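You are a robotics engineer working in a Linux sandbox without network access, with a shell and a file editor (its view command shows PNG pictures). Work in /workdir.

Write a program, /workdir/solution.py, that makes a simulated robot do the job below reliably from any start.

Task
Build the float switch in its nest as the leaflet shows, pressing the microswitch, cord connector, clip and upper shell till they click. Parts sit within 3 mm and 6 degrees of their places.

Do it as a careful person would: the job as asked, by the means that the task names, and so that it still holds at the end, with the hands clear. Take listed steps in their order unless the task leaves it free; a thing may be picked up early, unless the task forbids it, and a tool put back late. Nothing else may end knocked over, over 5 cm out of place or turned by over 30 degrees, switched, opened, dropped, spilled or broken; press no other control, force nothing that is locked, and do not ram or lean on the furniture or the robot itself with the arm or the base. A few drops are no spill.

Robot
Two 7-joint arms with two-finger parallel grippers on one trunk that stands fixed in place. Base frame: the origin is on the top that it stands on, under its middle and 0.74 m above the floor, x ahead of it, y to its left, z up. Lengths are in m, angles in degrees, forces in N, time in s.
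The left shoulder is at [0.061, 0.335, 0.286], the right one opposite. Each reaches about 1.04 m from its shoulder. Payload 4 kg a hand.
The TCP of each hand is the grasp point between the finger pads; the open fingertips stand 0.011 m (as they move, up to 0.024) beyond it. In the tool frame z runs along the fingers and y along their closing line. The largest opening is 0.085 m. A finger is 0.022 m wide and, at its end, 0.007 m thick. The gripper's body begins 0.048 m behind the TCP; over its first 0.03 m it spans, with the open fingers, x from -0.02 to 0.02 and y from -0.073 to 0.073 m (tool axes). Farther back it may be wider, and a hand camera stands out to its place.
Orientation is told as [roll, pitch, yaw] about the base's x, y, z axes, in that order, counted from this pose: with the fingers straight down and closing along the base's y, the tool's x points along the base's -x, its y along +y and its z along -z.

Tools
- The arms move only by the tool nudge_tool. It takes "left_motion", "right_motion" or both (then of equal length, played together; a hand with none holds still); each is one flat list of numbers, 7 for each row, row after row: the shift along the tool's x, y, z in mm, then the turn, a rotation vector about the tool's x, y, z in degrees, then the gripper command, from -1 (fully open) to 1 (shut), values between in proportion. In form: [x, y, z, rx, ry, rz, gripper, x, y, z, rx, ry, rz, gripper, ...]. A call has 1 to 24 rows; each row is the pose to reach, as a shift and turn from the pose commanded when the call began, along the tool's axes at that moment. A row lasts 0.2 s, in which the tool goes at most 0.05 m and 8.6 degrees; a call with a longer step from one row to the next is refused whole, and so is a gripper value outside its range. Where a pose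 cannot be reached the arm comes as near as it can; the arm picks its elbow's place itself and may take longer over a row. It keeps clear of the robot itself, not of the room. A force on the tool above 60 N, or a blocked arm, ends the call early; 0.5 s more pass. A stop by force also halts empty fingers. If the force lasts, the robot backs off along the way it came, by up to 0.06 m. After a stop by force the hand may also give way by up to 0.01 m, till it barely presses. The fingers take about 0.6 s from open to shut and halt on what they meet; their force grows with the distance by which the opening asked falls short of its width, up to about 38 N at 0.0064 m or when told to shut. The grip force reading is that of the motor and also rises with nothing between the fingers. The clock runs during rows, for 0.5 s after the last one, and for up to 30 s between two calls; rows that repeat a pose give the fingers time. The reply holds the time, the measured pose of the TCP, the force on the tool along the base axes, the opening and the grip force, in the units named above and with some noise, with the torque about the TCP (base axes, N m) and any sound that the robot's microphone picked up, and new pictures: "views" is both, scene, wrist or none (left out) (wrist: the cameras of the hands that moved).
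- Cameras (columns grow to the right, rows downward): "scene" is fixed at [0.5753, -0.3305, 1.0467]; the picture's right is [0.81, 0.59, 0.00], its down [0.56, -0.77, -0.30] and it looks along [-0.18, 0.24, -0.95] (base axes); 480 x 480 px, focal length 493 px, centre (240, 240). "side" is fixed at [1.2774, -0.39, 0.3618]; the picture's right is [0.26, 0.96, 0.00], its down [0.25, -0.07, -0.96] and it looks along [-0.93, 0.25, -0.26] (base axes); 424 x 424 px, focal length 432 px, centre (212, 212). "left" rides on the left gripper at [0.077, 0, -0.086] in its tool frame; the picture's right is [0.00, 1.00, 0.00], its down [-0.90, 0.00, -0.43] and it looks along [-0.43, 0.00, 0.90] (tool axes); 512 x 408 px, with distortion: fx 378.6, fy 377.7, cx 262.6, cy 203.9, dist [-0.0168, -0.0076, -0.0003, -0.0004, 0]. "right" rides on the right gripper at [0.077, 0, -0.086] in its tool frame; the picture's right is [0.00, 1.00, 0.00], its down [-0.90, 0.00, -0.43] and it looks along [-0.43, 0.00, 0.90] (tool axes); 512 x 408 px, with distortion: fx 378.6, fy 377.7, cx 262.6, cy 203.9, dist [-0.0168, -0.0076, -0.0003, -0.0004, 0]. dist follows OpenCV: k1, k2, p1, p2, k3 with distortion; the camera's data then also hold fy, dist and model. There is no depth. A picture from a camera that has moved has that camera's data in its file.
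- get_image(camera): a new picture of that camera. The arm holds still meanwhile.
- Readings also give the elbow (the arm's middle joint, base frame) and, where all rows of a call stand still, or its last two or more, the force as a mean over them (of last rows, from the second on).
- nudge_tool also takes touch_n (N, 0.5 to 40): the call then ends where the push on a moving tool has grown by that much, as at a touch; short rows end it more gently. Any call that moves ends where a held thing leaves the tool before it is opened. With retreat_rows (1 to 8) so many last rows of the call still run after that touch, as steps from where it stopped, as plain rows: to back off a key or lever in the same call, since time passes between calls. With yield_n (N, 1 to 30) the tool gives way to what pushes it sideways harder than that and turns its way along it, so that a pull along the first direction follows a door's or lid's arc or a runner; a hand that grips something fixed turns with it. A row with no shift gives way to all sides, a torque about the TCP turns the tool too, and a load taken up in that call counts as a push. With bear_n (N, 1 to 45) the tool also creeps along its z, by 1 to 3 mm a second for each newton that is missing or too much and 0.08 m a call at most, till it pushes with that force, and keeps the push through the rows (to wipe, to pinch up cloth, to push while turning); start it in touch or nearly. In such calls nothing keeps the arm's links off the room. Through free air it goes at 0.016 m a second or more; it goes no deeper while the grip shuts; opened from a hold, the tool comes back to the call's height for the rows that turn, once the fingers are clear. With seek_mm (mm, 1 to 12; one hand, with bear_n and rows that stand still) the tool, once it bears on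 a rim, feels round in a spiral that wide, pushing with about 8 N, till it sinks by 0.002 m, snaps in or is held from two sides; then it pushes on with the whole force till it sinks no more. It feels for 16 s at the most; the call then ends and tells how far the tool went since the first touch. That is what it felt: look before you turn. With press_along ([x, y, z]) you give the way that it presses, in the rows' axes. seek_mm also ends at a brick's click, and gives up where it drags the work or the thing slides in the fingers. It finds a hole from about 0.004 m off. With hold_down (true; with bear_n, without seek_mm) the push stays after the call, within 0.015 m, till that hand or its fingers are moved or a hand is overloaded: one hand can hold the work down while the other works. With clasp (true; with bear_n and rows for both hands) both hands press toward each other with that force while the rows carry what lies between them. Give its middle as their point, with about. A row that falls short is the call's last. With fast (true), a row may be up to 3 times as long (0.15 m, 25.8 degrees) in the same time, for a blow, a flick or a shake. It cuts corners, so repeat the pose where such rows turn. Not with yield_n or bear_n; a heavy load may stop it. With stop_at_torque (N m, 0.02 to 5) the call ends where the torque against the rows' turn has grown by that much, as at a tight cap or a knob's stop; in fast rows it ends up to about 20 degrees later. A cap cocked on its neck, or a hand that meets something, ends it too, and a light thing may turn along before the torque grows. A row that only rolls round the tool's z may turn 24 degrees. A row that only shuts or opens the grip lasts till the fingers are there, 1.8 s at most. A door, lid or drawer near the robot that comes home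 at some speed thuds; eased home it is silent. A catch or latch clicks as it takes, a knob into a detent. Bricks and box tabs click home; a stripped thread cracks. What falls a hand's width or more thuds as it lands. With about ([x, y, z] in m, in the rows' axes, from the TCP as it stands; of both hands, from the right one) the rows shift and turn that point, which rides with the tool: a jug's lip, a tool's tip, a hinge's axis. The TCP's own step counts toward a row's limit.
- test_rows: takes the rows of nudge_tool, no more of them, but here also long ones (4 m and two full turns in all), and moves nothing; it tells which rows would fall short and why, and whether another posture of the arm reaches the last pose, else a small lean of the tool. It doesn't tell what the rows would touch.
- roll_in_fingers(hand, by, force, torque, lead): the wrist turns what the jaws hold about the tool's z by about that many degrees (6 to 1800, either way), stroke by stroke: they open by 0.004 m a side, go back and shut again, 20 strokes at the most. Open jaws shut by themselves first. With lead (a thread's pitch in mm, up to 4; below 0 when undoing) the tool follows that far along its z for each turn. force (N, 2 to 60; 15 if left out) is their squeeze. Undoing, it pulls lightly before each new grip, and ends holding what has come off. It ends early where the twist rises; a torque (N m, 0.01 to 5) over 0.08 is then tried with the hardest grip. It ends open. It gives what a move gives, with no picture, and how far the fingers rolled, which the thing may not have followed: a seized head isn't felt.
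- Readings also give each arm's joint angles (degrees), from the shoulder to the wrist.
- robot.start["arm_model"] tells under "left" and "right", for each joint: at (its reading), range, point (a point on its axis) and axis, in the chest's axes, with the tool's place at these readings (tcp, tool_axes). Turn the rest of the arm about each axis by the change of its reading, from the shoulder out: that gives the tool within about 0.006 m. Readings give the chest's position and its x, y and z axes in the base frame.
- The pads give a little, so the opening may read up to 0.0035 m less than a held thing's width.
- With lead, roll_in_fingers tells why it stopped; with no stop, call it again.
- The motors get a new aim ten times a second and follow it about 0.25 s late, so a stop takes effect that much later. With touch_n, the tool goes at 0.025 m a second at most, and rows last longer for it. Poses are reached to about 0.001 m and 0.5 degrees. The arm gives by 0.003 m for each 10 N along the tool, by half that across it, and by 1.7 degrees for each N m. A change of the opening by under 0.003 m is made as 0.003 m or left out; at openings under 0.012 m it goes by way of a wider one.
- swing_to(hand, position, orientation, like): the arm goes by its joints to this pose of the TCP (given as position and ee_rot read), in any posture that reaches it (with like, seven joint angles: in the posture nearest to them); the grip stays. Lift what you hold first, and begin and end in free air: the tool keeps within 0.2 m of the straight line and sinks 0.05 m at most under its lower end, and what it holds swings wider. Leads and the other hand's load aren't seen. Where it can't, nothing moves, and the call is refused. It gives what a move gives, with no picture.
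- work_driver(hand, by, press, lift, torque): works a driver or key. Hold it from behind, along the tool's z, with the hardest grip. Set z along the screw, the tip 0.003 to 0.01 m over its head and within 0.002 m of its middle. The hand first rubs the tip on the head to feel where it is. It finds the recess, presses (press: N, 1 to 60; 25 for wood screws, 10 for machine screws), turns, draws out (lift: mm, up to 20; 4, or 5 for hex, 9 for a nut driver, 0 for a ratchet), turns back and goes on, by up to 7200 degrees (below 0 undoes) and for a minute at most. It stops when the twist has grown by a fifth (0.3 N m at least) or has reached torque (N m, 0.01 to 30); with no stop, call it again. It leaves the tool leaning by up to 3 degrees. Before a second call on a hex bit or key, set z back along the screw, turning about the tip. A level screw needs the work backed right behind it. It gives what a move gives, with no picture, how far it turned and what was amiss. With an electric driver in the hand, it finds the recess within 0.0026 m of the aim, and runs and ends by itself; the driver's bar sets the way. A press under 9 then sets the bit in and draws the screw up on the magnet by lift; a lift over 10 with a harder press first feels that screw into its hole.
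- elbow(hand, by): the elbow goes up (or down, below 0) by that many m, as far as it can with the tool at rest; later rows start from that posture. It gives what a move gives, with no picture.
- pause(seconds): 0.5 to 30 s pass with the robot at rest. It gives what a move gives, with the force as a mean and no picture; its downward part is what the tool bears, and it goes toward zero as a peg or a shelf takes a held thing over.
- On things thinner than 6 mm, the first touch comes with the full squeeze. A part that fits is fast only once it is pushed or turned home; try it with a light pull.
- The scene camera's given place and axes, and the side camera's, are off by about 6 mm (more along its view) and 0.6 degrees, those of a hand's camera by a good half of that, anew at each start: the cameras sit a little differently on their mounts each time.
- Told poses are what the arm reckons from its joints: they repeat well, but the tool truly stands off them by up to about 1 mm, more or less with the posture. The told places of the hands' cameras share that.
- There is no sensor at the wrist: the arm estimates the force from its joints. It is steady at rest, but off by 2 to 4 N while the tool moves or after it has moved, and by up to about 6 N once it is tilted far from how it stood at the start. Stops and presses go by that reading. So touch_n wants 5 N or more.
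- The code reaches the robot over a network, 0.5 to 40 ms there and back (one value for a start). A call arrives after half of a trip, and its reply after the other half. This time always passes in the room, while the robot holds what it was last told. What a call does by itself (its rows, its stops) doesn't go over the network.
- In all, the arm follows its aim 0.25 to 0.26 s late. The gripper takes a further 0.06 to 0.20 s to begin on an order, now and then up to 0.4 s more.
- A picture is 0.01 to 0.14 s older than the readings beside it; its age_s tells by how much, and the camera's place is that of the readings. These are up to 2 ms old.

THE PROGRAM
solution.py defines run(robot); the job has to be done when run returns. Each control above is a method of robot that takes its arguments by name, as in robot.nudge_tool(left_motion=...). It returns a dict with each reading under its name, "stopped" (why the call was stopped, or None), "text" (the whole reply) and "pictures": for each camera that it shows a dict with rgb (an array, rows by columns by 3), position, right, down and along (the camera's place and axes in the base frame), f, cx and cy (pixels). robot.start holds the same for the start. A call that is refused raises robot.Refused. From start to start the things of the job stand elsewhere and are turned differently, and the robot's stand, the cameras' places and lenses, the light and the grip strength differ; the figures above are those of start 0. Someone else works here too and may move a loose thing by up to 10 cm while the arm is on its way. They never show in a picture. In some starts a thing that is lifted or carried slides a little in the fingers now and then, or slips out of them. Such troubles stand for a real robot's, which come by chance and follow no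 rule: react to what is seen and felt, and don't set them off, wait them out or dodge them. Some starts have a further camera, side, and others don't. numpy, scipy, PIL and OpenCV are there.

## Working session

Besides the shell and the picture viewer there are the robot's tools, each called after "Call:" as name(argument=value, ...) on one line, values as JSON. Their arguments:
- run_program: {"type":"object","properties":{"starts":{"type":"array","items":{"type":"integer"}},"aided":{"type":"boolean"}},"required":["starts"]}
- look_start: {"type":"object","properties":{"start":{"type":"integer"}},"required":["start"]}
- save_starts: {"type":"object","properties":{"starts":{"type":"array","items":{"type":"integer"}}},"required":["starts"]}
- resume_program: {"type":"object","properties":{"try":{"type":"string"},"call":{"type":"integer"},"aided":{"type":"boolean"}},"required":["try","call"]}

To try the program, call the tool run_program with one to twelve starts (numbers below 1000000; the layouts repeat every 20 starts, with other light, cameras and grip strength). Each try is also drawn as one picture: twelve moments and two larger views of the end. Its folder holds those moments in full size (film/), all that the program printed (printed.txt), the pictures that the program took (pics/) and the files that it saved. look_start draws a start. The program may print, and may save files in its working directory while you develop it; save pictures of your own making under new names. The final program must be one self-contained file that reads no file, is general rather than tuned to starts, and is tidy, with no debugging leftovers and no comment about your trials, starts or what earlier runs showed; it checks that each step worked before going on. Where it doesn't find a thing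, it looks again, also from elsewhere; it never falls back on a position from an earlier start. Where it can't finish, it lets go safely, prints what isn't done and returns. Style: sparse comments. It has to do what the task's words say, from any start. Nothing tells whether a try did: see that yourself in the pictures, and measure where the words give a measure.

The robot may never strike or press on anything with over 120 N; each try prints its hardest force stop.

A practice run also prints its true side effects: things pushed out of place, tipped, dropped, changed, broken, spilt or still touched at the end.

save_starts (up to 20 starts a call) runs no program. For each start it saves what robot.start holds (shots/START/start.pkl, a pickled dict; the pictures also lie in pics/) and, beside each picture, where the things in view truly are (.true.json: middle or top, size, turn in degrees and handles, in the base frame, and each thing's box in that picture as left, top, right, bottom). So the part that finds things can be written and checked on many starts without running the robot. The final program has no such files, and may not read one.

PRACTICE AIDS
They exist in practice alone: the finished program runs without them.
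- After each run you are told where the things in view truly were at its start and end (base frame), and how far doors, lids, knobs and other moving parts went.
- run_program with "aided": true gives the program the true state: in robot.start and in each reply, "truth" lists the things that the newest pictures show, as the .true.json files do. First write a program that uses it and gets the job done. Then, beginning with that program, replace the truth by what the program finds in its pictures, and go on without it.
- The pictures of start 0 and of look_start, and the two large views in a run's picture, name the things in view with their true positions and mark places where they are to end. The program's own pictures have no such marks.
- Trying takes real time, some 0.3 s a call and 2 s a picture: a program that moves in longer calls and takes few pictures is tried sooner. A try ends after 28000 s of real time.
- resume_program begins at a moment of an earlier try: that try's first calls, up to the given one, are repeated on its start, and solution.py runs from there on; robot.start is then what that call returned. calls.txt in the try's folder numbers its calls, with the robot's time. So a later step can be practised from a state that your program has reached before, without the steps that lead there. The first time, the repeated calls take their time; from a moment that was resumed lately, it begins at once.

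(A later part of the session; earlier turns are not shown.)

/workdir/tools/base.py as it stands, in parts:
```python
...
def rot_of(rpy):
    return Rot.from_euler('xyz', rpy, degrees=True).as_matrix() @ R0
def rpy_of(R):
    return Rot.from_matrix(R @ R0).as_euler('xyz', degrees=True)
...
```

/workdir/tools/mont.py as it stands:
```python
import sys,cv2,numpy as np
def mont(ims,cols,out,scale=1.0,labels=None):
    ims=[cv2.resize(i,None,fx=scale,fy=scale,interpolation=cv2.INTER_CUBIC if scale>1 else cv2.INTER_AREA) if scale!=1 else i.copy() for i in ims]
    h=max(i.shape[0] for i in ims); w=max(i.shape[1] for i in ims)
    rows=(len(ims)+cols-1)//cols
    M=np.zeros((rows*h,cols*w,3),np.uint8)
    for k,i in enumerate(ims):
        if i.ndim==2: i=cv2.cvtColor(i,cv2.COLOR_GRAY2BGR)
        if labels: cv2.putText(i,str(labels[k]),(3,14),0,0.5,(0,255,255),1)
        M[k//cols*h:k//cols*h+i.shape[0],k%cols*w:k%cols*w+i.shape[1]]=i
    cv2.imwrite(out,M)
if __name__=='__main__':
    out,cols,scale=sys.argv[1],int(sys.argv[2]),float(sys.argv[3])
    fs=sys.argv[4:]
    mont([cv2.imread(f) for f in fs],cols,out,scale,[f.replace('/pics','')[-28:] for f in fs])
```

```bash
cd /workdir; ls runs/003_start0; head -28 runs/003_start0/printed.txt | cut -c1-160; python3 - <<'E'
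import pickle
log=pickle.load(open('runs/003_start0/log.pkl','rb'))
print(log[3][1]['text'])
print(log[3][1].keys())
E
```

```text
calls.txt
film
film.png
log.pkl
pics
printed.txt
solution.py
stopped stopped in row 4 (left hand): the arm was blocked (upper arm on something outside); the commanded pose is now the measured one
upper shell [ 0.5312 -0.353   0.0635] [0.5315, -0.3526, 0.0632] [0.1, 0.1, -9.9] [24.9, 45.9, 44.7, 101.0, -40.8, 50.8, -151.6]
upper shell [ 0.517  -0.3328  0.0635] [0.5165, -0.3322, 0.064] [0.2, 0.1, 80.0] [14.3, 39.1, 22.1, 103.5, -20.8, 41.6, -80.9]
upper shell [ 0.4968 -0.347   0.0635] [0.497, -0.3467, 0.0637] [0.1, 0.0, 170.0] [-3.5, 36.3, -1.8, 106.9, 2.0, 36.8, -9.5]
upper shell [ 0.511  -0.3672  0.0635] [0.511, -0.3666, 0.0633] [0.0, -0.1, -100.1] [-21.7, 40.9, -25.7, 103.2, 25.3, 41.7, 62.2]
upper shell [ 0.5083 -0.3821  0.0533] [0.5086, -0.3809, 0.0532] [0.0, 25.6, -99.6] [-50.2, 52.7, -43.8, 101.7, 12.8, 40.0, 88.9]
steel ball [ 0.4968 -0.2236  0.0459] [0.4963, -0.2232, 0.0465] [-0.1, 0.2, -100.0] [-4.1, 42.8, -26.7, 104.4, 28.3, 39.5, 41.3]
steel ball [ 0.4774 -0.1958  0.0459] [0.4769, -0.1952, 0.0465] [-0.2, 0.1, 170.0] [15.8, 38.4, -2.7, 107.5, 2.8, 34.0, -30.2]
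steel ball [ 0.5052 -0.1764  0.0459] [0.5047, -0.1761, 0.0463] [0.1, -0.2, 80.4] [32.1, 42.0, 20.4, 101.4, -21.5, 40.4, -99.6]
steel ball [ 0.5246 -0.2042  0.0459] [0.5246, -0.2036, 0.0464] [0.1, 0.0, -9.8] [45.0, 50.6, 49.6, 99.8, -47.6, 53.0, -164.7]
steel ball [ 0.5331 -0.2057  0.0292] [0.5332, -0.2046, 0.0293] [0.1, 25.7, -9.9] [29.0, 65.4, 43.7, 68.6, -41.8, 88.2, -173.3]
striker [ 0.4286 -0.2192  0.0459] [0.429, -0.219, 0.0465] [0.3, 0.1, -10.0] [55.5, 47.5, 59.6, 119.1, -57.6, 49.3, -150.8]
striker [ 0.4092 -0.1914  0.0459] [0.409, -0.1912, 0.046] [-0.1, -0.2, 79.9] [48.2, 37.9, 37.9, 120.6, -41.5, 35.0, -80.9]
striker [ 0.3814 -0.2108  0.0459] [0.3811, -0.2105, 0.0464] [0.0, -0.1, 170.1] [29.9, 31.6, 13.1, 125.8, -16.9, 24.3, -13.1]
striker [ 0.4008 -0.2386  0.0459] [0.4004, -0.2383, 0.046] [0.1, 0.1, -99.7] [8.5, 32.6, -8.6, 123.5, 11.2, 24.6, 54.3]
striker [ 0.3993 -0.2471  0.0292] [0.3992, -0.2462, 0.0294] [-0.1, 25.3, -100.1] [-35.3, 45.3, -37.3, 129.9, 1.3, 10.1, 86.0]
microswitch [ 0.2758 -0.1946  0.0409] [0.2756, -0.1943, 0.0415] [-0.1, 0.1, -100.0] [23.4, 28.1, -10.9, 141.0, 24.0, 12.4, 23.4]
microswitch [ 0.2564 -0.1668  0.0409] [0.2559, -0.1671, 0.0409] [-0.2, -0.1, 170.0] [42.6, 27.4, 4.5, 141.6, -11.9, 11.2, -36.9]
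microswitch [ 0.2842 -0.1474  0.0409] [0.2834, -0.1477, 0.0413] [-0.1, -0.2, 80.3] [59.6, 30.7, 27.6, 136.4, -42.3, 20.7, -94.7]
microswitch [ 0.3036 -0.1752  0.0409] [0.3031, -0.1752, 0.0409] [0.0, -0.1, -9.8] [72.9, 40.3, 57.7, 137.0, -64.0, 37.4, -153.9]
microswitch [ 0.3121 -0.1767  0.0242] [0.3122, -0.1765, 0.025] [-0.1, 25.6, -9.9] [53.4, 54.5, 53.2, 116.1, -51.2, 69.1, -157.0]
ball cage [ 0.2836 -0.0422  0.0439] [0.2829, -0.0427, 0.1043] [0.2, 0.0, -9.8] [99.2, 82.5, 113.1, 120.5, -71.4, 105.7, -164.5]
ball cage [ 0.2642 -0.0144  0.0439] [0.2597, -0.0381, 0.1493] [0.0, 0.0, 80.1] [99.4, 84.7, 125.2, 118.7, -66.3, 117.4, -73.1]
ball cage [ 0.2364 -0.0338  0.0439] [0.2477, -0.0596, 0.179] [-0.3, 0.1, 169.9] [100.0, 80.5, 129.1, 120.2, -59.5, 117.1, 20.9]
ball cage [ 0.2558 -0.0616  0.0439] [0.2666, -0.0879, 0.1792] [0.1, 0.1, -99.7] [106.5, 58.3, 110.5, 122.0, -52.9, 88.4, 101.2]
ball cage [ 0.2543 -0.0701  0.0272] [0.2646, -0.096, 0.1627] [-0.2, 25.6, -99.8] [97.8, 40.0, 106.8, 143.5, -67.9, 74.9, 130.0]
lower shell [0.147  0.0498 0.0585] [0.1576, 0.0233, 0.1944] [0.1, 0.0, -99.8] [126.2, 29.0, 73.7, 112.4, -31.4, 62.7, 41.1]
lower shell [0.1328 0.07   0.0585] [0.1432, 0.0441, 0.1942] [-0.2, 0.0, 170.3] [130.7, 41.1, 86.9, 109.8, -43.5, 73.2, -39.2]
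time: 19.6
left_position: [0.217, 0.3485, 0.4185]
left_ee_rot: [-0.3, 0.8, 0.9]
left_contact_force: [1.0, 0.5, -1.0]
left_mean force: [1.03, 0.6, -1.02]
left_moment: [-0.06, 0.18, -0.09]
left_width: 0.0851
left_grasp_force: 0.2
left_joint angles: [15.0, -21.8, 11.7, 102.1, 4.0, 99.9, 175.6]
left_elbow: [-0.088, 0.3759, 0.6771]
right_position: [0.511, -0.3666, 0.0633]
right_ee_rot: [0.0, -0.1, -100.1]
right_contact_force: [-0.2, -0.1, 0.9]
right_mean force: [0.21, 0.09, 0.34]
right_moment: [-0.08, -0.08, -0.13]
right_width: 0.0851
right_grasp_force: 0.0
right_joint angles: [-21.7, 40.9, -25.7, 103.2, 25.3, 41.7, 62.2]
right_elbow: [0.3122, -0.4359, 0.6059]
right joints allow a turn about the tool's z of: [320.0, -150.0]
the left upper arm leant on something, up to 30 N
chest position: [-0.0002, -0.0002, 0.2858]
chest axes: [[1.0, 0.0, 0.0], [0.0, 1.0, 0.0003], [0.0, -0.0003, 1.0]]
hardest press of base, trunk or arm so far: 70 N
stops so far: 1
dict_keys(['stopped', 'text', 'time', 'left_position', 'left_ee_rot', 'left_contact_force', 'left_mean force', 'left_moment', 'left_width', 'left_grasp_force', 'left_joint angles', 'left_elbow', 'right_position', 'right_ee_rot', 'right_contact_force', 'right_mean force', 'right_moment', 'right_width', 'right_grasp_force', 'right_joint angles', 'right_elbow', "right joints allow a turn about the tool's z of", 'the left upper arm leant on something, up to 30 N', 'chest position', 'chest axes', 'hardest press of base, trunk or arm so far', 'stops so far', 'truth', 'pictures'])
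```

View /workdir/runs/003_start0/film.png

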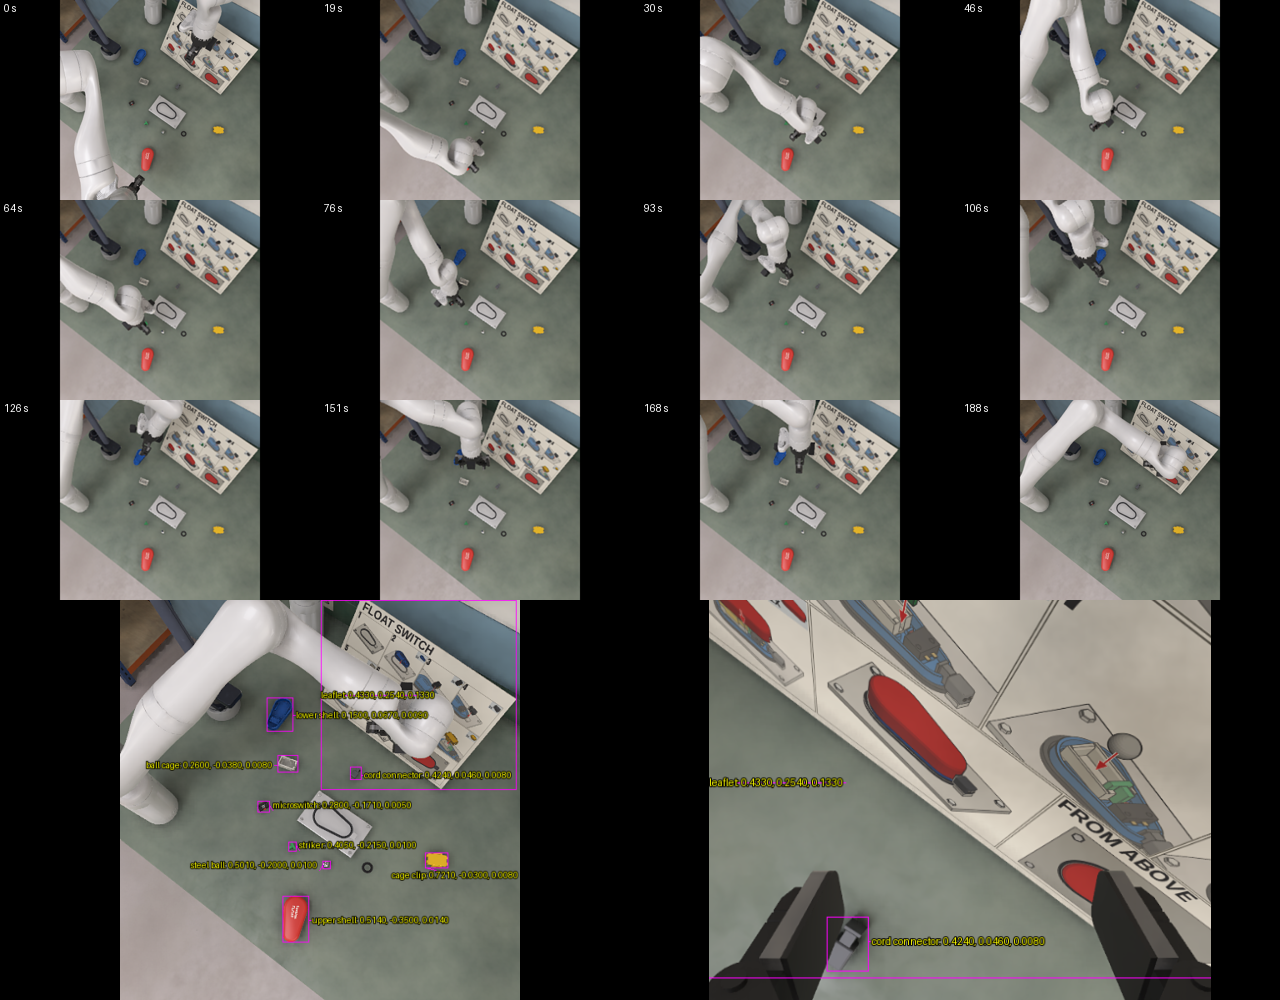

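```bash
cd /workdir; ls runs/003_start0/film; python3 tools/mont.py view/a.png 5 0.9 shots/{0,1,2,3,5,6,7,12,15,18}/pics/000_side.png
```

```text
00_0s.png
01_19s.png
02_30s.png
03_46s.png
04_64s.png
05_76s.png
06_93s.png
07_106s.png
08_126s.png
09_151s.png
10_168s.png
11_188s.png
```

View /workdir/view/a.png

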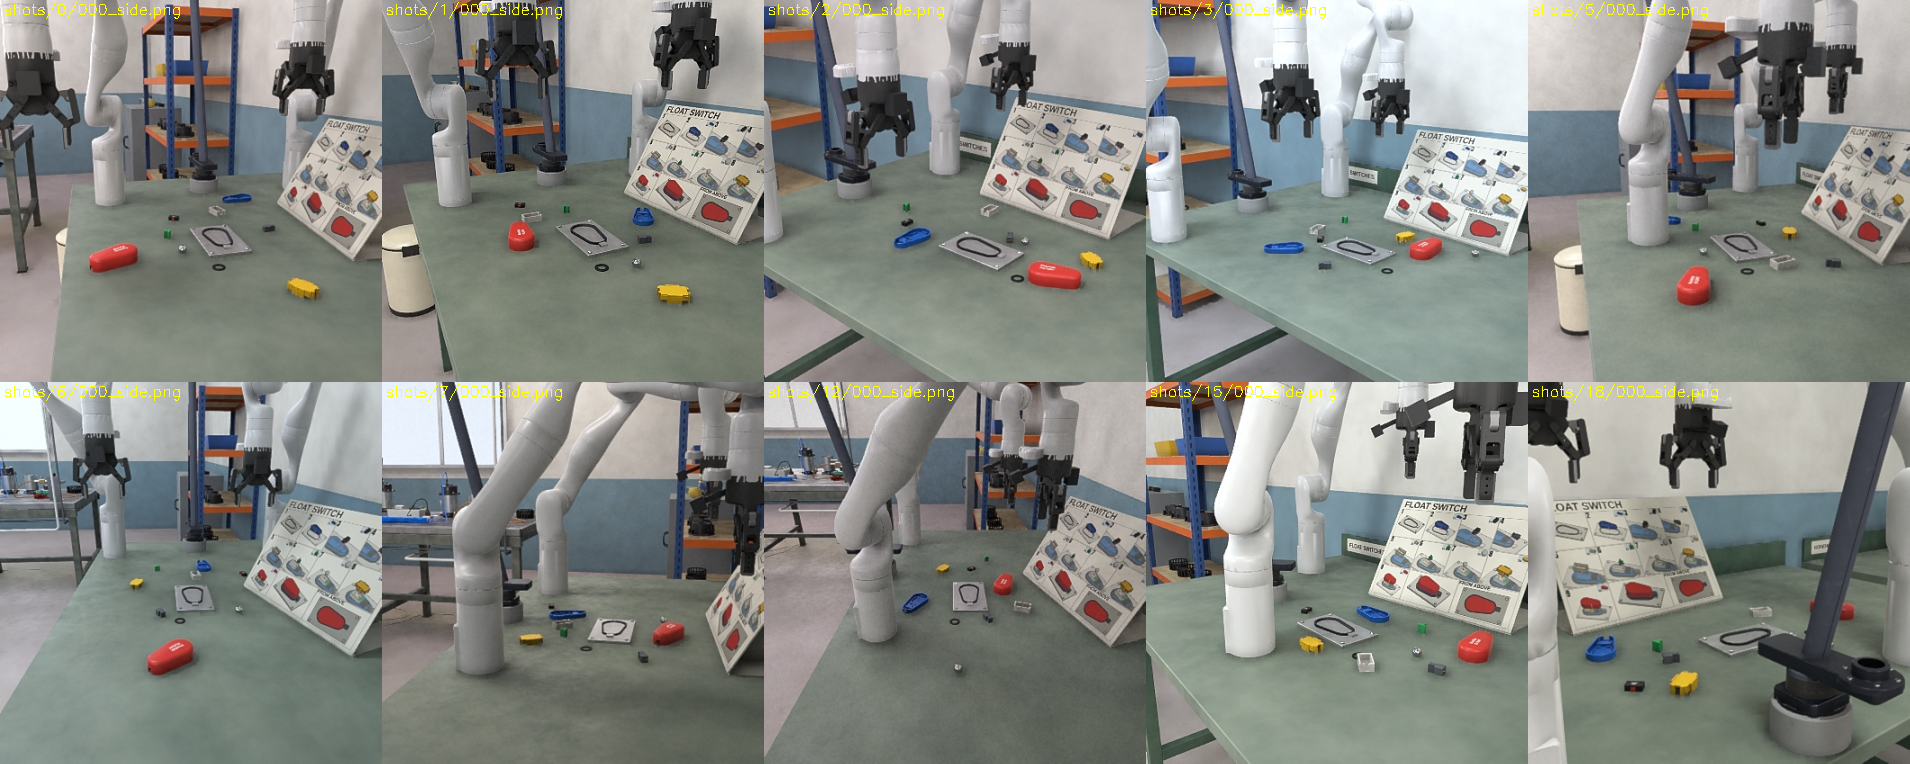

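```bash
cd /workdir; python3 - <<'E'
import pickle,sys,cv2,numpy as np
sys.path.insert(0,'tools')
from mont import mont
log=pickle.load(open('runs/003_start0/log.pkl','rb'))
ims=[cv2.cvtColor(o['pictures']['right']['rgb'],cv2.COLOR_RGB2BGR) for n,o in log]
g=lambda im:(255*(im/255.)**0.7).astype(np.uint8)
mont([g(i[130:290,180:350]) for i in ims[5:20]],5,'view/a.png',2.3)
E
```

```text
(no output)
```

View /workdir/view/a.png

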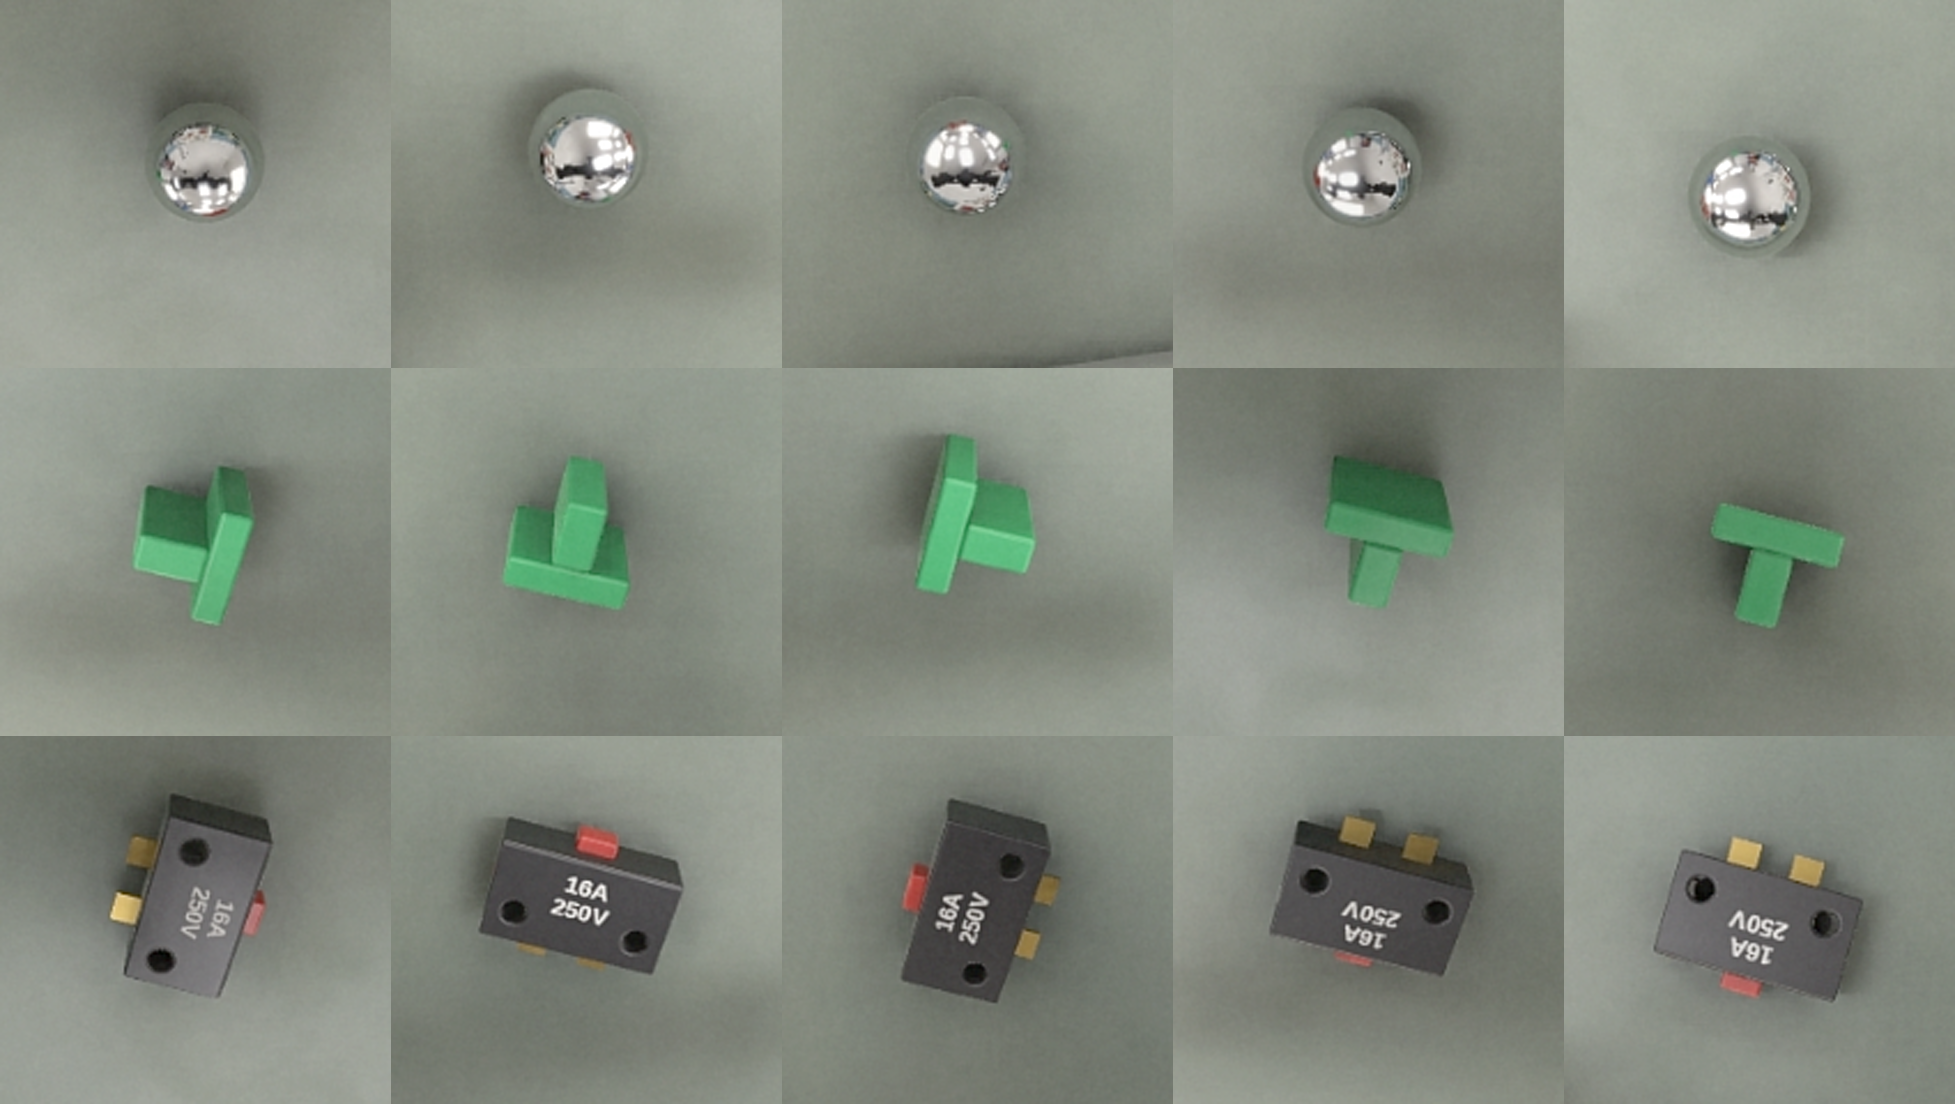

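```bash
cd /workdir; cat > tools/kin.py <<'E'
def skew(a):
    return np.array([[0, -a[2], a[1]], [a[2], 0, -a[0]], [-a[1], a[0], 0]])

class Chain:
    def __init__(self, start, side):
        m = start['arm_model'][side]
        self.at = np.array(m['at'], float)
        self.lo, self.hi = np.array(m['range'], float).T
        chest = np.array(start['chest position'], float)
        self.point = np.array(m['point'], float) + chest
        self.axis = np.array(m['axis'], float)
        self.axis /= np.linalg.norm(self.axis, axis=1)[:, None]
        self.tcp = np.array(m['tcp'], float) + chest
        self.R = Rot.from_matrix(np.array(m['tool_axes'], float).T).as_matrix()
        self.K = np.array([skew(a) for a in self.axis])
        self.K2 = self.K @ self.K

    def fk(self, q):
        a = np.radians(q - self.at)
        turn = np.eye(3) + np.sin(a)[:, None, None] * self.K + (1 - np.cos(a))[:, None, None] * self.K2
        R, t = np.eye(3), np.zeros(3)
        pts, axes = np.empty((7, 3)), np.empty((7, 3))
        for i in range(7):
            pts[i], axes[i] = R @ self.point[i] + t, R @ self.axis[i]
            R = R @ turn[i]
            t = pts[i] - R @ self.point[i]
        return R @ self.tcp + t, R @ self.R, pts, axes

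    def ik(self, p, R, q, twist=None):
        q = np.array(q, float)
        free = np.ones(7, bool)
        if twist is not None:
            q[2], free[2] = twist, False
        for _ in range(60):
            tp, tR, pts, axes = self.fk(q)
            e = np.r_[p - tp, 0.3 * Rot.from_matrix(R @ tR.T).as_rotvec()]
            if np.linalg.norm(e) < 1e-4:
                return q
            J = np.vstack([np.cross(axes, tp - pts).T, 0.3 * axes.T])[:, free]
            dq = J.T @ np.linalg.solve(J @ J.T + 1e-4 * np.eye(6), e)
            q[free] += np.degrees(dq * min(1, 0.4 / np.abs(dq).max()))
        return None
E
cat tools/base.py tools/kin.py > /tmp/k.py; cat >> /tmp/k.py <<'E'
np.set_printoptions(precision=4,suppress=True,linewidth=150)
s=pickle.load(open('shots/0/start.pkl','rb'))
log=pickle.load(open('runs/003_start0/log.pkl','rb'))
C=Chain(s,'right')
for n,o in log[::5]:
    p,R,pts,ax=C.fk(np.array(o['right_joint angles']))
    print(p-o['right_position'],Rot.from_matrix(R@rot_of(o['right_ee_rot']).T).as_rotvec(degrees=True),pts[3]-o['right_elbow'])
for side in('left','right'):
    C=Chain(s,side)
    print(C.fk(np.zeros(7)))
    print(C.fk(np.array([0,30,0,100,0,50,0.]))[:2])
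    print(C.fk(np.array([10,30,0,100,0,50,20.]))[0], rpy_of(C.fk(np.array([10,30,0,100,0,50,20.]))[1]))
for k in range(20):
    if k==16: continue
    s=pickle.load(open(f'shots/{k}/start.pkl','rb'))
    print(k,s['left_joint angles'],s['right_joint angles'],s['left_elbow'],s['left_ee_rot'],s['right_ee_rot'])
E
python3 /tmp/k.py
```

```text
[-0.0004 -0.      0.0002] [-0.0177  0.0142 -0.0374] [-0.0001 -0.0001  0.0005]
[-0.0001  0.0001  0.0003] [ 0.0065 -0.0225  0.0029] [-0.0005 -0.0004  0.0005]
[-0.0001 -0.0001  0.0002] [ 0.     -0.0637 -0.0666] [-0.0004 -0.0002  0.0001]
[-0.0001  0.      0.0001] [-0.0526 -0.0045 -0.0599] [-0.0001  0.      0.0006]
[-0.0001 -0.0001 -0.0002] [-0.0104  0.0518 -0.0862] [-0.     -0.0002 -0.    ]
[-0.0005 -0.0004 -0.0003] [-0.1318  0.0146 -0.097 ] [ 0.0003 -0.0003  0.    ]
[-0.0008 -0.0005 -0.0005] [-0.0505  0.0009  0.1242] [0.     0.     0.0005]
[-0.0005 -0.0003 -0.    ] [-0.0864  0.0316  0.0624] [-0.0002 -0.0007  0.0006]
[-0.0004  0.0001  0.0001] [0.0335 0.0413 0.0602] [-0.0005  0.      0.    ]
(array([0.0597, 0.3284, 1.3304]), array([[-1.    , -0.0001,  0.    ],
       [ 0.0001, -1.    , -0.0001],
       [ 0.    , -0.0001,  1.    ]]), array([[0.0598, 0.3299, 0.1575],
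       [0.0598, 0.3353, 0.2858],
       [0.0598, 0.3417, 0.4962],
       [0.0598, 0.3353, 0.7066],
       [0.0598, 0.3289, 0.915 ],
       [0.0597, 0.3288, 1.0209],
       [0.0597, 0.3285, 1.1884]]), array([[ 0.    ,  0.    , -1.    ],
       [ 0.0001,  1.    ,  0.    ],
       [-0.0001,  0.    ,  1.    ],
       [ 0.0001,  1.    , -0.    ],
       [-0.0001,  0.0001,  1.    ],
       [ 0.    ,  1.    ,  0.    ],
       [ 0.    , -0.0001,  1.    ]]))
(array([0.5111, 0.3284, 0.1387]), array([[ 1.    , -0.0002, -0.    ],
       [-0.0002, -1.    , -0.0001],
       [-0.    ,  0.0001, -1.    ]]))
[0.5039 0.25   0.1387] [  0.0053   0.0015 149.99  ]
(array([ 0.0598, -0.3287,  1.3305]), array([[-1.    ,  0.0001,  0.0001],
       [-0.0001, -1.    , -0.0001],
       [ 0.0001, -0.0001,  1.    ]]), array([[ 0.0598, -0.3301,  0.1575],
       [ 0.0598, -0.3355,  0.2858],
       [ 0.0598, -0.3418,  0.4963],
       [ 0.0598, -0.3355,  0.7066],
       [ 0.0599, -0.329 ,  0.915 ],
       [ 0.0599, -0.3289,  1.021 ],
       [ 0.0598, -0.3287,  1.1884]]), array([[ 0.    ,  0.    ,  1.    ],
       [ 0.    ,  1.    ,  0.    ],
       [-0.0001,  0.    , -1.    ],
       [-0.    ,  1.    , -0.    ],
       [-0.    ,  0.0001, -1.    ],
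       [-0.0001,  1.    ,  0.0001],
       [-0.0001,  0.0001, -1.    ]]))
(array([ 0.511 , -0.3287,  0.1386]), array([[ 1.    , -0.0001, -0.0001],
       [-0.0001, -1.    ,  0.    ],
       [-0.0001, -0.    , -1.    ]]))
[ 0.5039 -0.2504  0.1386] [  -0.0016   -0.0035 -150.0059]
0 [13.6, 21.9, -24.7, 81.8, 9.1, 78.2, 141.5] [11.6, 35.2, 50.3, 76.1, -26.7, 80.6, -142.4] [0.212, 0.2991, 0.677] [0.0, 0.0, 0.0] [-0.1, -0.1, -0.1]
1 [18.3, 34.7, -21.6, 53.7, 12.1, 93.4, 144.4] [-35.2, 32.2, -75.5, 82.6, 31.1, 88.6, 141.4] [0.287, 0.2611, 0.6328] [0.0, 0.0, 0.0] [0.0, -0.1, 0.0]
2 [-1.2, 17.5, -33.9, 91.0, 10.1, 74.7, 145.7] [-40.2, 31.8, -72.6, 94.0, 31.0, 77.5, 142.9] [0.183, 0.3389, 0.6881] [0.1, 0.1, 0.1] [0.0, -0.1, 0.0]
3 [-12.5, 20.2, -48.0, 94.6, 15.5, 72.3, 141.2] [-28.8, 31.2, -67.6, 82.1, 28.8, 85.5, 142.0] [0.196, 0.368, 0.6819] [0.0, 0.1, 0.1] [0.0, 0.0, 0.0]
4 [12.8, 24.8, -26.1, 89.0, 11.4, 68.8, 139.1] [-45.5, 35.0, -78.7, 98.2, 35.4, 76.7, 140.0] [0.231, 0.2969, 0.6691] [0.0, 0.0, 0.0] [0.0, -0.1, 0.0]
5 [47.0, 36.8, 2.6, 52.4, -1.5, 90.9, 134.9] [-10.7, 23.6, 30.6, 83.7, -12.1, 76.0, -137.9] [0.2361, 0.1491, 0.623] [0.0, 0.0, 0.0] [0.0, 0.0, 0.0]
6 [0.2, 23.9, -39.8, 90.7, 15.9, 71.3, 137.3] [-41.1, 32.6, -76.6, 91.1, 32.0, 81.8, 141.8] [0.2269, 0.336, 0.672] [0.0, 0.1, 0.0] [0.0, -0.1, -0.1]
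7 [11.7, 34.6, -28.1, 67.1, 15.7, 81.9, 142.3] [24.6, 35.6, 52.6, 81.1, -28.3, 77.0, -151.0] [0.2932, 0.2881, 0.6342] [0.0, 0.1, 0.0] [0.0, 0.0, 0.0]
8 [17.7, 26.2, -24.4, 81.7, 10.9, 74.4, 137.2] [30.3, 18.9, 54.4, 96.1, -16.0, 73.2, -152.6] [0.237, 0.2799, 0.664] [0.0, 0.0, 0.0] [0.0, 0.0, 0.0]
9 [14.5, 34.6, -23.5, 67.5, 13.2, 80.4, 143.6] [28.1, 25.6, 55.6, 95.9, -22.3, 70.4, -147.5] [0.291, 0.276, 0.6341] [0.0, 0.0, 0.0] [0.1, 0.0, 0.0]
10 [3.2, 20.2, -31.5, 92.2, 11.0, 70.7, 143.2] [117.9, -32.5, 72.3, 104.2, 30.8, 87.2, 129.8] [0.2031, 0.3282, 0.6821] [0.0, 0.0, 0.0] [0.0, 0.0, 0.0]
11 [-20.9, 21.8, -58.8, 95.3, 19.3, 73.9, 138.4] [-41.5, 37.7, -69.2, 91.0, 35.9, 76.7, 147.6] [0.1979, 0.3921, 0.679] [0.0, 0.0, 0.0] [0.0, 0.1, 0.0]
12 [7.0, 25.1, -32.8, 90.9, 14.3, 68.3, 137.5] [-36.6, 39.0, -80.4, 90.4, 38.7, 83.6, 133.8] [0.2349, 0.3153, 0.6679] [0.1, 0.0, -0.1] [0.0, -0.1, -0.1]
13 [-7.1, 13.6, -32.5, 100.0, 7.8, 68.6, 152.4] [-24.7, 33.6, -65.3, 83.3, 30.5, 82.3, 138.9] [0.154, 0.3481, 0.6959] [0.0, 0.0, 0.0] [0.1, -0.1, -0.2]
14 [-4.3, 19.5, -42.2, 84.6, 13.1, 81.0, 141.7] [-31.1, 32.3, -72.2, 81.3, 30.7, 88.0, 140.9] [0.1951, 0.347, 0.6839] [0.0, 0.0, 0.0] [0.0, -0.1, 0.1]
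15 [49.8, 23.5, 1.1, 69.9, -0.5, 86.6, 131.3] [0.5, 19.0, 40.1, 83.2, -12.2, 82.1, -140.3] [0.1718, 0.2049, 0.672] [0.0, 0.0, 0.0] [-0.1, 0.0, 0.0]
17 [41.4, 21.0, -4.5, 89.3, 1.7, 69.8, 133.8] [38.7, 25.3, 68.7, 90.7, -23.9, 80.2, -147.6] [0.1768, 0.2339, 0.6789] [0.0, 0.0, -0.1] [-0.1, -0.2, 0.1]
18 [-1.9, 15.7, -33.2, 89.1, 8.8, 77.8, 147.8] [2.0, 21.0, -36.5, 85.6, 12.6, 77.5, 140.6] [0.1712, 0.3401, 0.6921] [0.0, 0.0, 0.0] [0.0, -0.1, -0.1]
19 [15.6, 37.3, -30.9, 54.7, 18.2, 91.9, 139.5] [26.7, 23.3, 54.5, 95.5, -19.9, 71.5, -148.1] [0.305, 0.268, 0.6232] [-0.1, -0.2, 0.1] [0.0, 0.0, -0.1]
```

```bash
cd /workdir; cat > /tmp/t.py <<'E'
import pickle,numpy as np
np.set_printoptions(precision=3,suppress=True)
def ray(s,c,u,v):
    p=pickle.load(open(f'shots/{s}/start.pkl','rb'))['pictures'][c]
    d=p['along']+p['right']*(u-p['cx'])/p['f']+p['down']*(v-p['cy'])/p['f']
    return p['position'],d/np.linalg.norm(d)
def hit(r,ax,val):
    o,d=r; return o+d*(val-o[ax])/d[ax]
# mast in plane y=0
for (u,v) in [(1880-1528,0),(1860-1528,140),(1828-1528,275),(1762-1528,265),(1895-1528,305),(1772-1528,350),(1850-1528,350)]:
    print('18',hit(ray(18,'side',u/.9,v/.9),1,0))
for (u,v) in [(445-382,0),(470-382,100)]: print('7',hit(ray(7,'side',u/.9,v/.9),1,0))
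for (u,v) in [(1168-1146,0),(1148-1146,0),(1243-1146,170)]: print('3',hit(ray(3,'side',u/.9,v/.9),1,0))
for z in (0.7,0.8,0.9):
  print('head',[hit(ray(7,'scene',u,v),2,z) for u,v in [(165,300),(300,300),(165,375),(300,375),(230,410)]])
# hand camera box and wall
print('wall0',[hit(ray(0,'scene',u,v),2,0.0) for u,v in [(390,75),(478,140)]])
print('rim4',[hit(ray(4,'scene',u,v),2,0.0) for u,v in [(290,0),(478,150)]])
print('edge0',[hit(ray(0,'scene',u,v),2,0.0) for u,v in [(0,292),(245,479)]])
print('edge4',[hit(ray(4,'scene',u,v),2,0.0) for u,v in [(0,290),(197,479)]])
E
python3 /tmp/t.py
cat tools/base.py tools/kin.py > solution.py; cat >> solution.py <<'E'

def run(robot):
    np.set_printoptions(precision=4, suppress=True, linewidth=150)
    C = {s: Chain(robot.start, s) for s in ('left', 'right')}
    def swing(side, p, yaw, tw=0, pitch=0):
        c = C[side]; sg = 1 if side == 'right' else -1
        R = rot_of([0, pitch, yaw])
        j1 = sg * np.degrees(np.arctan2(p[1] - c.point[0][1], p[0] - c.point[0][0]))
        j7 = (sg * (yaw - 180) - j1 + 180) % 360 - 180
        q = c.ik(np.array(p), R, [j1, 30, 0, 100, 0, 50, j7], tw)
        try:
            o = robot.swing_to(hand=side, position=list(p), orientation=[0, pitch, yaw], like=[float(x) for x in q])
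            print(side, o['time'], np.round(q, 1), o[side + '_joint angles'], o[side + '_position'], o[side + '_ee_rot'], o['stopped'])
            return o
        except robot.Refused as e:
            print('refused', p, yaw, e)
    o = swing('left', [0.33, 0.25, 0.5], 90); print(o['text'])
    swing('right', [0.5, -0.3, 0.2], 180)
    swing('right', [0.5, -0.3, 0.2], 90)
    swing('right', [0.5, -0.3, 0.2], 90, 30)
    swing('right', [0.5, -0.3, 0.2], 90, -30)
    swing('right', [0.5, -0.3, 0.1], 20)
    swing('right', [0.5, -0.3, 0.1], -20)
    swing('right', [0.5, -0.28, 0.1], -20)
    swing('right', [0.5, -0.28, 0.06], -20)
    swing('right', [0.45, -0.1, 0.06], -90)
    swing('right', [0.15, 0.067, 0.08], -90)
    swing('right', [0.15, 0.067, 0.08], 180)
    swing('right', [0.15, 0.067, 0.08], 100)
    swing('right', [0.1, 0.134, 0.06], 180)
    swing('right', [0.45, -0.1, 0.1], 180)
    o = robot.test_rows(right_motion=[0, 0, 50, 0, 0, 0, -1, -400, 0, 50, 0, 0, 0, -1]); print(o['text'], o.keys())
    o = robot.elbow(hand='right', by=-0.05); print(o['right_joint angles'], o['right_elbow'], o['time'])
E
```

```text
18 [-0.076  0.     0.406]
18 [-0.063  0.     0.269]
18 [-0.03   0.     0.109]
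18 [0.084 0.    0.087]
18 [-0.117  0.     0.104]
18 [ 0.06  0.   -0.03]
18 [-0.066  0.     0.029]
7 [-0.136  0.     0.617]
7 [-0.08   0.     0.368]
3 [-0.44   0.     0.688]
3 [-0.589  0.     0.701]
3 [-0.035  0.     0.132]
head [array([-0.053,  0.053,  0.7  ]), array([-0.071, -0.081,  0.7  ]), array([-0.126,  0.06 ,  0.7  ]), array([-0.144, -0.069,  0.7  ]), array([-0.167,  0.002,  0.7  ])]
head [array([-0.078,  0.044,  0.8  ]), array([-0.093, -0.069,  0.8  ]), array([-0.141,  0.05 ,  0.8  ]), array([-0.155, -0.058,  0.8  ]), array([-0.175,  0.002,  0.8  ])]
head [array([-0.104,  0.036,  0.9  ]), array([-0.116, -0.056,  0.9  ]), array([-0.155,  0.041,  0.9  ]), array([-0.167, -0.048,  0.9  ]), array([-0.183,  0.001,  0.9  ])]
wall0 [array([0.432, 0.502, 0.   ]), array([0.694, 0.469, 0.   ])]
rim4 [array([0.098, 0.507, 0.   ]), array([0.653, 0.475, 0.   ])]
edge0 [array([ 0.033, -0.464,  0.   ]), array([ 0.675, -0.451,  0.   ])]
edge4 [array([ 0.067, -0.416,  0.   ]), array([ 0.616, -0.429,  0.   ])]
```

Call:
run_program(starts=[0])

```text
start 0: the program ran to its end; ended at 72 s after 17 calls; force stops 0; side effects: none; picture: runs/004_start0/film.png
truly, at the start (base frame, m): lower shell middle [0.15, 0.067, 0.009], turned -81.0 degrees; ball cage middle [0.26, -0.038, 0.008], turned 13.0 degrees; striker middle [0.405, -0.215, 0.01], turned -114.0 degrees; steel ball middle [0.501, -0.2, 0.01], turned -26.0 degrees; microswitch middle [0.28, -0.171, 0.005], turned 154.0 degrees; cord connector middle [0.424, 0.046, 0.008], turned -91.0 degrees; cage clip middle [0.721, -0.03, 0.008], turned 28.0 degrees; upper shell middle [0.514, -0.35, 0.014], turned -64.0 degrees; leaflet middle [0.433, 0.254, 0.133], turned -5.0 degrees
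truly, at the end (base frame, m): lower shell middle [0.185, 0.011, 0.009], turned -80.0 degrees; ball cage middle [0.26, -0.038, 0.008], turned 13.0 degrees; striker middle [0.405, -0.215, 0.01], turned -114.0 degrees; steel ball middle [0.501, -0.2, 0.01], turned -26.0 degrees; microswitch middle [0.28, -0.171, 0.005], turned 154.0 degrees; cord connector middle [0.424, 0.046, 0.008], turned -91.0 degrees; cage clip middle [0.721, -0.03, 0.008], turned 28.0 degrees; upper shell middle [0.514, -0.35, 0.014], turned -64.0 degrees; leaflet middle [0.433, 0.254, 0.133], turned -5.0 degrees
1]
right_width: 0.0851
right_grasp_force: 0.1
right_joint angles: [11.6, 35.2, 50.3, 76.1, -26.7, 80.6, -142.4]
right_elbow: [0.3029, -0.2881, 0.6271]
chest position: [-0.0002, -0.0001, 0.2858]
chest axes: [[1.0, 0.0, 0.0], [0.0, 1.0, 0.0], [0.0, 0.0, 1.0]]
right 11.8 [ 3.7 24.   0.  96.8  0.  59.2 -3.7] [4.4, 23.9, 0.9, 96.8, -0.3, 59.2, -3.4] [0.5003, -0.3002, 0.2001] [0.1, 0.0, -180.0] None
right 17.0 [  3.7  24.    0.   96.8   0.   59.2 -93.7] [5.2, 23.8, 2.0, 97.0, -0.9, 59.0, -92.7] [0.5, -0.2999, 0.2002] [-0.2, 0.0, 90.2] None
right 18.9 [ 24.6  25.5  30.   97.6 -14.3  60.8 -80. ] [24.5, 25.3, 29.8, 97.8, -14.2, 60.5, -80.3] [0.4995, -0.3004, 0.1996] [-0.1, 0.0, 89.8] None
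right 22.2 [ -16.8   27.3  -30.    96.    15.2   60.8 -107.9] [-15.5, 27.0, -28.0, 95.9, 14.1, 60.8, -107.0] [0.5, -0.3005, 0.1999] [0.1, 0.0, 89.9] None
right 25.6 [   3.7   32.7    0.   104.4   -0.    42.9 -163.7] [5.2, 32.6, 1.9, 104.6, -1.2, 42.7, -162.6] [0.5002, -0.2999, 0.0999] [-0.2, -0.1, 20.0] None
right 42.2 [  3.7  32.7   0.  104.4  -0.   42.9 156.3] [1.8, 32.8, -2.9, 104.5, 2.2, 42.6, 154.3] [0.5003, -0.2998, 0.0998] [0.1, -0.2, -19.8] None
right 43.0 [  6.3  32.9   0.  104.1  -0.   43.1 153.7] [4.3, 32.9, -3.0, 104.2, 2.5, 42.8, 151.6] [0.5001, -0.2799, 0.1001] [0.0, -0.2, -19.8] None
right 44.0 [  6.3  37.2   0.  105.9  -0.   36.9 153.7] [6.1, 37.2, -0.3, 106.1, 0.2, 36.6, 153.6] [0.5001, -0.2797, 0.0596] [0.1, -0.1, -19.8] None
right 49.4 [ 30.4  38.    0.  103.9  -0.   38.   59.7] [30.5, 38.1, 0.1, 103.8, 0.1, 38.3, 59.8] [0.4503, -0.0998, 0.0599] [-0.1, -0.2, -89.7] None
right 52.5 [ 77.   31.8   0.  112.1  -0.   36.1  13. ] [76.5, 31.8, -0.8, 112.0, 0.7, 36.2, 12.2] [0.1497, 0.0671, 0.0802] [0.0, 0.0, -90.1] None
right 57.7 [ 77.   31.8   0.  112.1  -0.   36.1 -77. ] [77.6, 31.7, 0.9, 112.2, -0.8, 35.9, -76.3] [0.1505, 0.0669, 0.0801] [-0.1, 0.0, 179.9] None
right 62.3 [  77.    31.8    0.   112.1   -0.    36.1 -157. ] [78.8, 31.7, 2.6, 112.3, -2.6, 36.0, -154.2] [0.1501, 0.0668, 0.0796] [0.1, -0.1, 100.2] None
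right 66.6 [ 84.9  39.2   0.  101.3  -0.   39.5 -84.9] [84.5, 39.3, -0.5, 101.1, 0.4, 39.7, -85.2] [0.1006, 0.1339, 0.0596] [0.1, -0.1, 179.9] None
right 70.0 [ 30.4  33.8   0.  102.1  -0.   44.1 -30.3] [29.5, 33.9, -1.3, 102.0, 1.0, 44.2, -31.3] [0.4502, -0.1001, 0.1] [0.0, -0.1, 180.0] None
every row is in reach dict_keys(['stopped', 'text', 'every row is in reach', 'pictures'])
[0.0, 44.4, -49.2, 100.8, 40.7, 54.4, -66.3] [0.351, -0.3381, 0.5901] 72.4
```

```bash
cd /workdir; cat runs/004_start0/printed.txt | cut -c1-300
```

```text
left 4.1 [ 16.2  -2.1   0.   72.9   0.  109.2  73.8] [6.5, -2.0, -9.0, 72.7, -0.4, 109.2, 74.5] [0.3295, 0.2505, 0.5007] [0.0, 0.0, 89.9] None
time: 4.1
left_position: [0.3295, 0.2505, 0.5007]
left_ee_rot: [0.0, 0.0, 89.9]
left_contact_force: [1.1, 1.2, -0.6]
left_moment: [-0.2, 0.29, -0.2]
left_width: 0.0851
left_grasp_force: 0.0
left_joint angles: [6.5, -2.0, -9.0, 72.7, -0.4, 109.2, 74.5]
left_elbow: [0.0448, 0.337, 0.7059]
right_position: [0.5528, -0.4727, 0.2639]
right_ee_rot: [-0.1, -0.1, -0.1]
right_contact_force: [0.0, 0.5, -0.3]
right_moment: [-0.03, 0.02, -0.01]
right_width: 0.0851
right_grasp_force: 0.1
right_joint angles: [11.6, 35.2, 50.3, 76.1, -26.7, 80.6, -142.4]
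right_elbow: [0.3029, -0.2881, 0.6271]
chest position: [-0.0002, -0.0001, 0.2858]
chest axes: [[1.0, 0.0, 0.0], [0.0, 1.0, 0.0], [0.0, 0.0, 1.0]]
right 11.8 [ 3.7 24.   0.  96.8  0.  59.2 -3.7] [4.4, 23.9, 0.9, 96.8, -0.3, 59.2, -3.4] [0.5003, -0.3002, 0.2001] [0.1, 0.0, -180.0] None
right 17.0 [  3.7  24.    0.   96.8   0.   59.2 -93.7] [5.2, 23.8, 2.0, 97.0, -0.9, 59.0, -92.7] [0.5, -0.2999, 0.2002] [-0.2, 0.0, 90.2] None
right 18.9 [ 24.6  25.5  30.   97.6 -14.3  60.8 -80. ] [24.5, 25.3, 29.8, 97.8, -14.2, 60.5, -80.3] [0.4995, -0.3004, 0.1996] [-0.1, 0.0, 89.8] None
right 22.2 [ -16.8   27.3  -30.    96.    15.2   60.8 -107.9] [-15.5, 27.0, -28.0, 95.9, 14.1, 60.8, -107.0] [0.5, -0.3005, 0.1999] [0.1, 0.0, 89.9] None
right 25.6 [   3.7   32.7    0.   104.4   -0.    42.9 -163.7] [5.2, 32.6, 1.9, 104.6, -1.2, 42.7, -162.6] [0.5002, -0.2999, 0.0999] [-0.2, -0.1, 20.0] None
right 42.2 [  3.7  32.7   0.  104.4  -0.   42.9 156.3] [1.8, 32.8, -2.9, 104.5, 2.2, 42.6, 154.3] [0.5003, -0.2998, 0.0998] [0.1, -0.2, -19.8] None
right 43.0 [  6.3  32.9   0.  104.1  -0.   43.1 153.7] [4.3, 32.9, -3.0, 104.2, 2.5, 42.8, 151.6] [0.5001, -0.2799, 0.1001] [0.0, -0.2, -19.8] None
right 44.0 [  6.3  37.2   0.  105.9  -0.   36.9 153.7] [6.1, 37.2, -0.3, 106.1, 0.2, 36.6, 153.6] [0.5001, -0.2797, 0.0596] [0.1, -0.1, -19.8] None
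right 49.4 [ 30.4  38.    0.  103.9  -0.   38.   59.7] [30.5, 38.1, 0.1, 103.8, 0.1, 38.3, 59.8] [0.4503, -0.0998, 0.0599] [-0.1, -0.2, -89.7] None
right 52.5 [ 77.   31.8   0.  112.1  -0.   36.1  13. ] [76.5, 31.8, -0.8, 112.0, 0.7, 36.2, 12.2] [0.1497, 0.0671, 0.0802] [0.0, 0.0, -90.1] None
right 57.7 [ 77.   31.8   0.  112.1  -0.   36.1 -77. ] [77.6, 31.7, 0.9, 112.2, -0.8, 35.9, -76.3] [0.1505, 0.0669, 0.0801] [-0.1, 0.0, 179.9] None
right 62.3 [  77.    31.8    0.   112.1   -0.    36.1 -157. ] [78.8, 31.7, 2.6, 112.3, -2.6, 36.0, -154.2] [0.1501, 0.0668, 0.0796] [0.1, -0.1, 100.2] None
right 66.6 [ 84.9  39.2   0.  101.3  -0.   39.5 -84.9] [84.5, 39.3, -0.5, 101.1, 0.4, 39.7, -85.2] [0.1006, 0.1339, 0.0596] [0.1, -0.1, 179.9] None
right 70.0 [ 30.4  33.8   0.  102.1  -0.   44.1 -30.3] [29.5, 33.9, -1.3, 102.0, 1.0, 44.2, -31.3] [0.4502, -0.1001, 0.1] [0.0, -0.1, 180.0] None
every row is in reach dict_keys(['stopped', 'text', 'every row is in reach', 'pictures'])
[0.0, 44.4, -49.2, 100.8, 40.7, 54.4, -66.3] [0.351, -0.3381, 0.5901] 72.4
```

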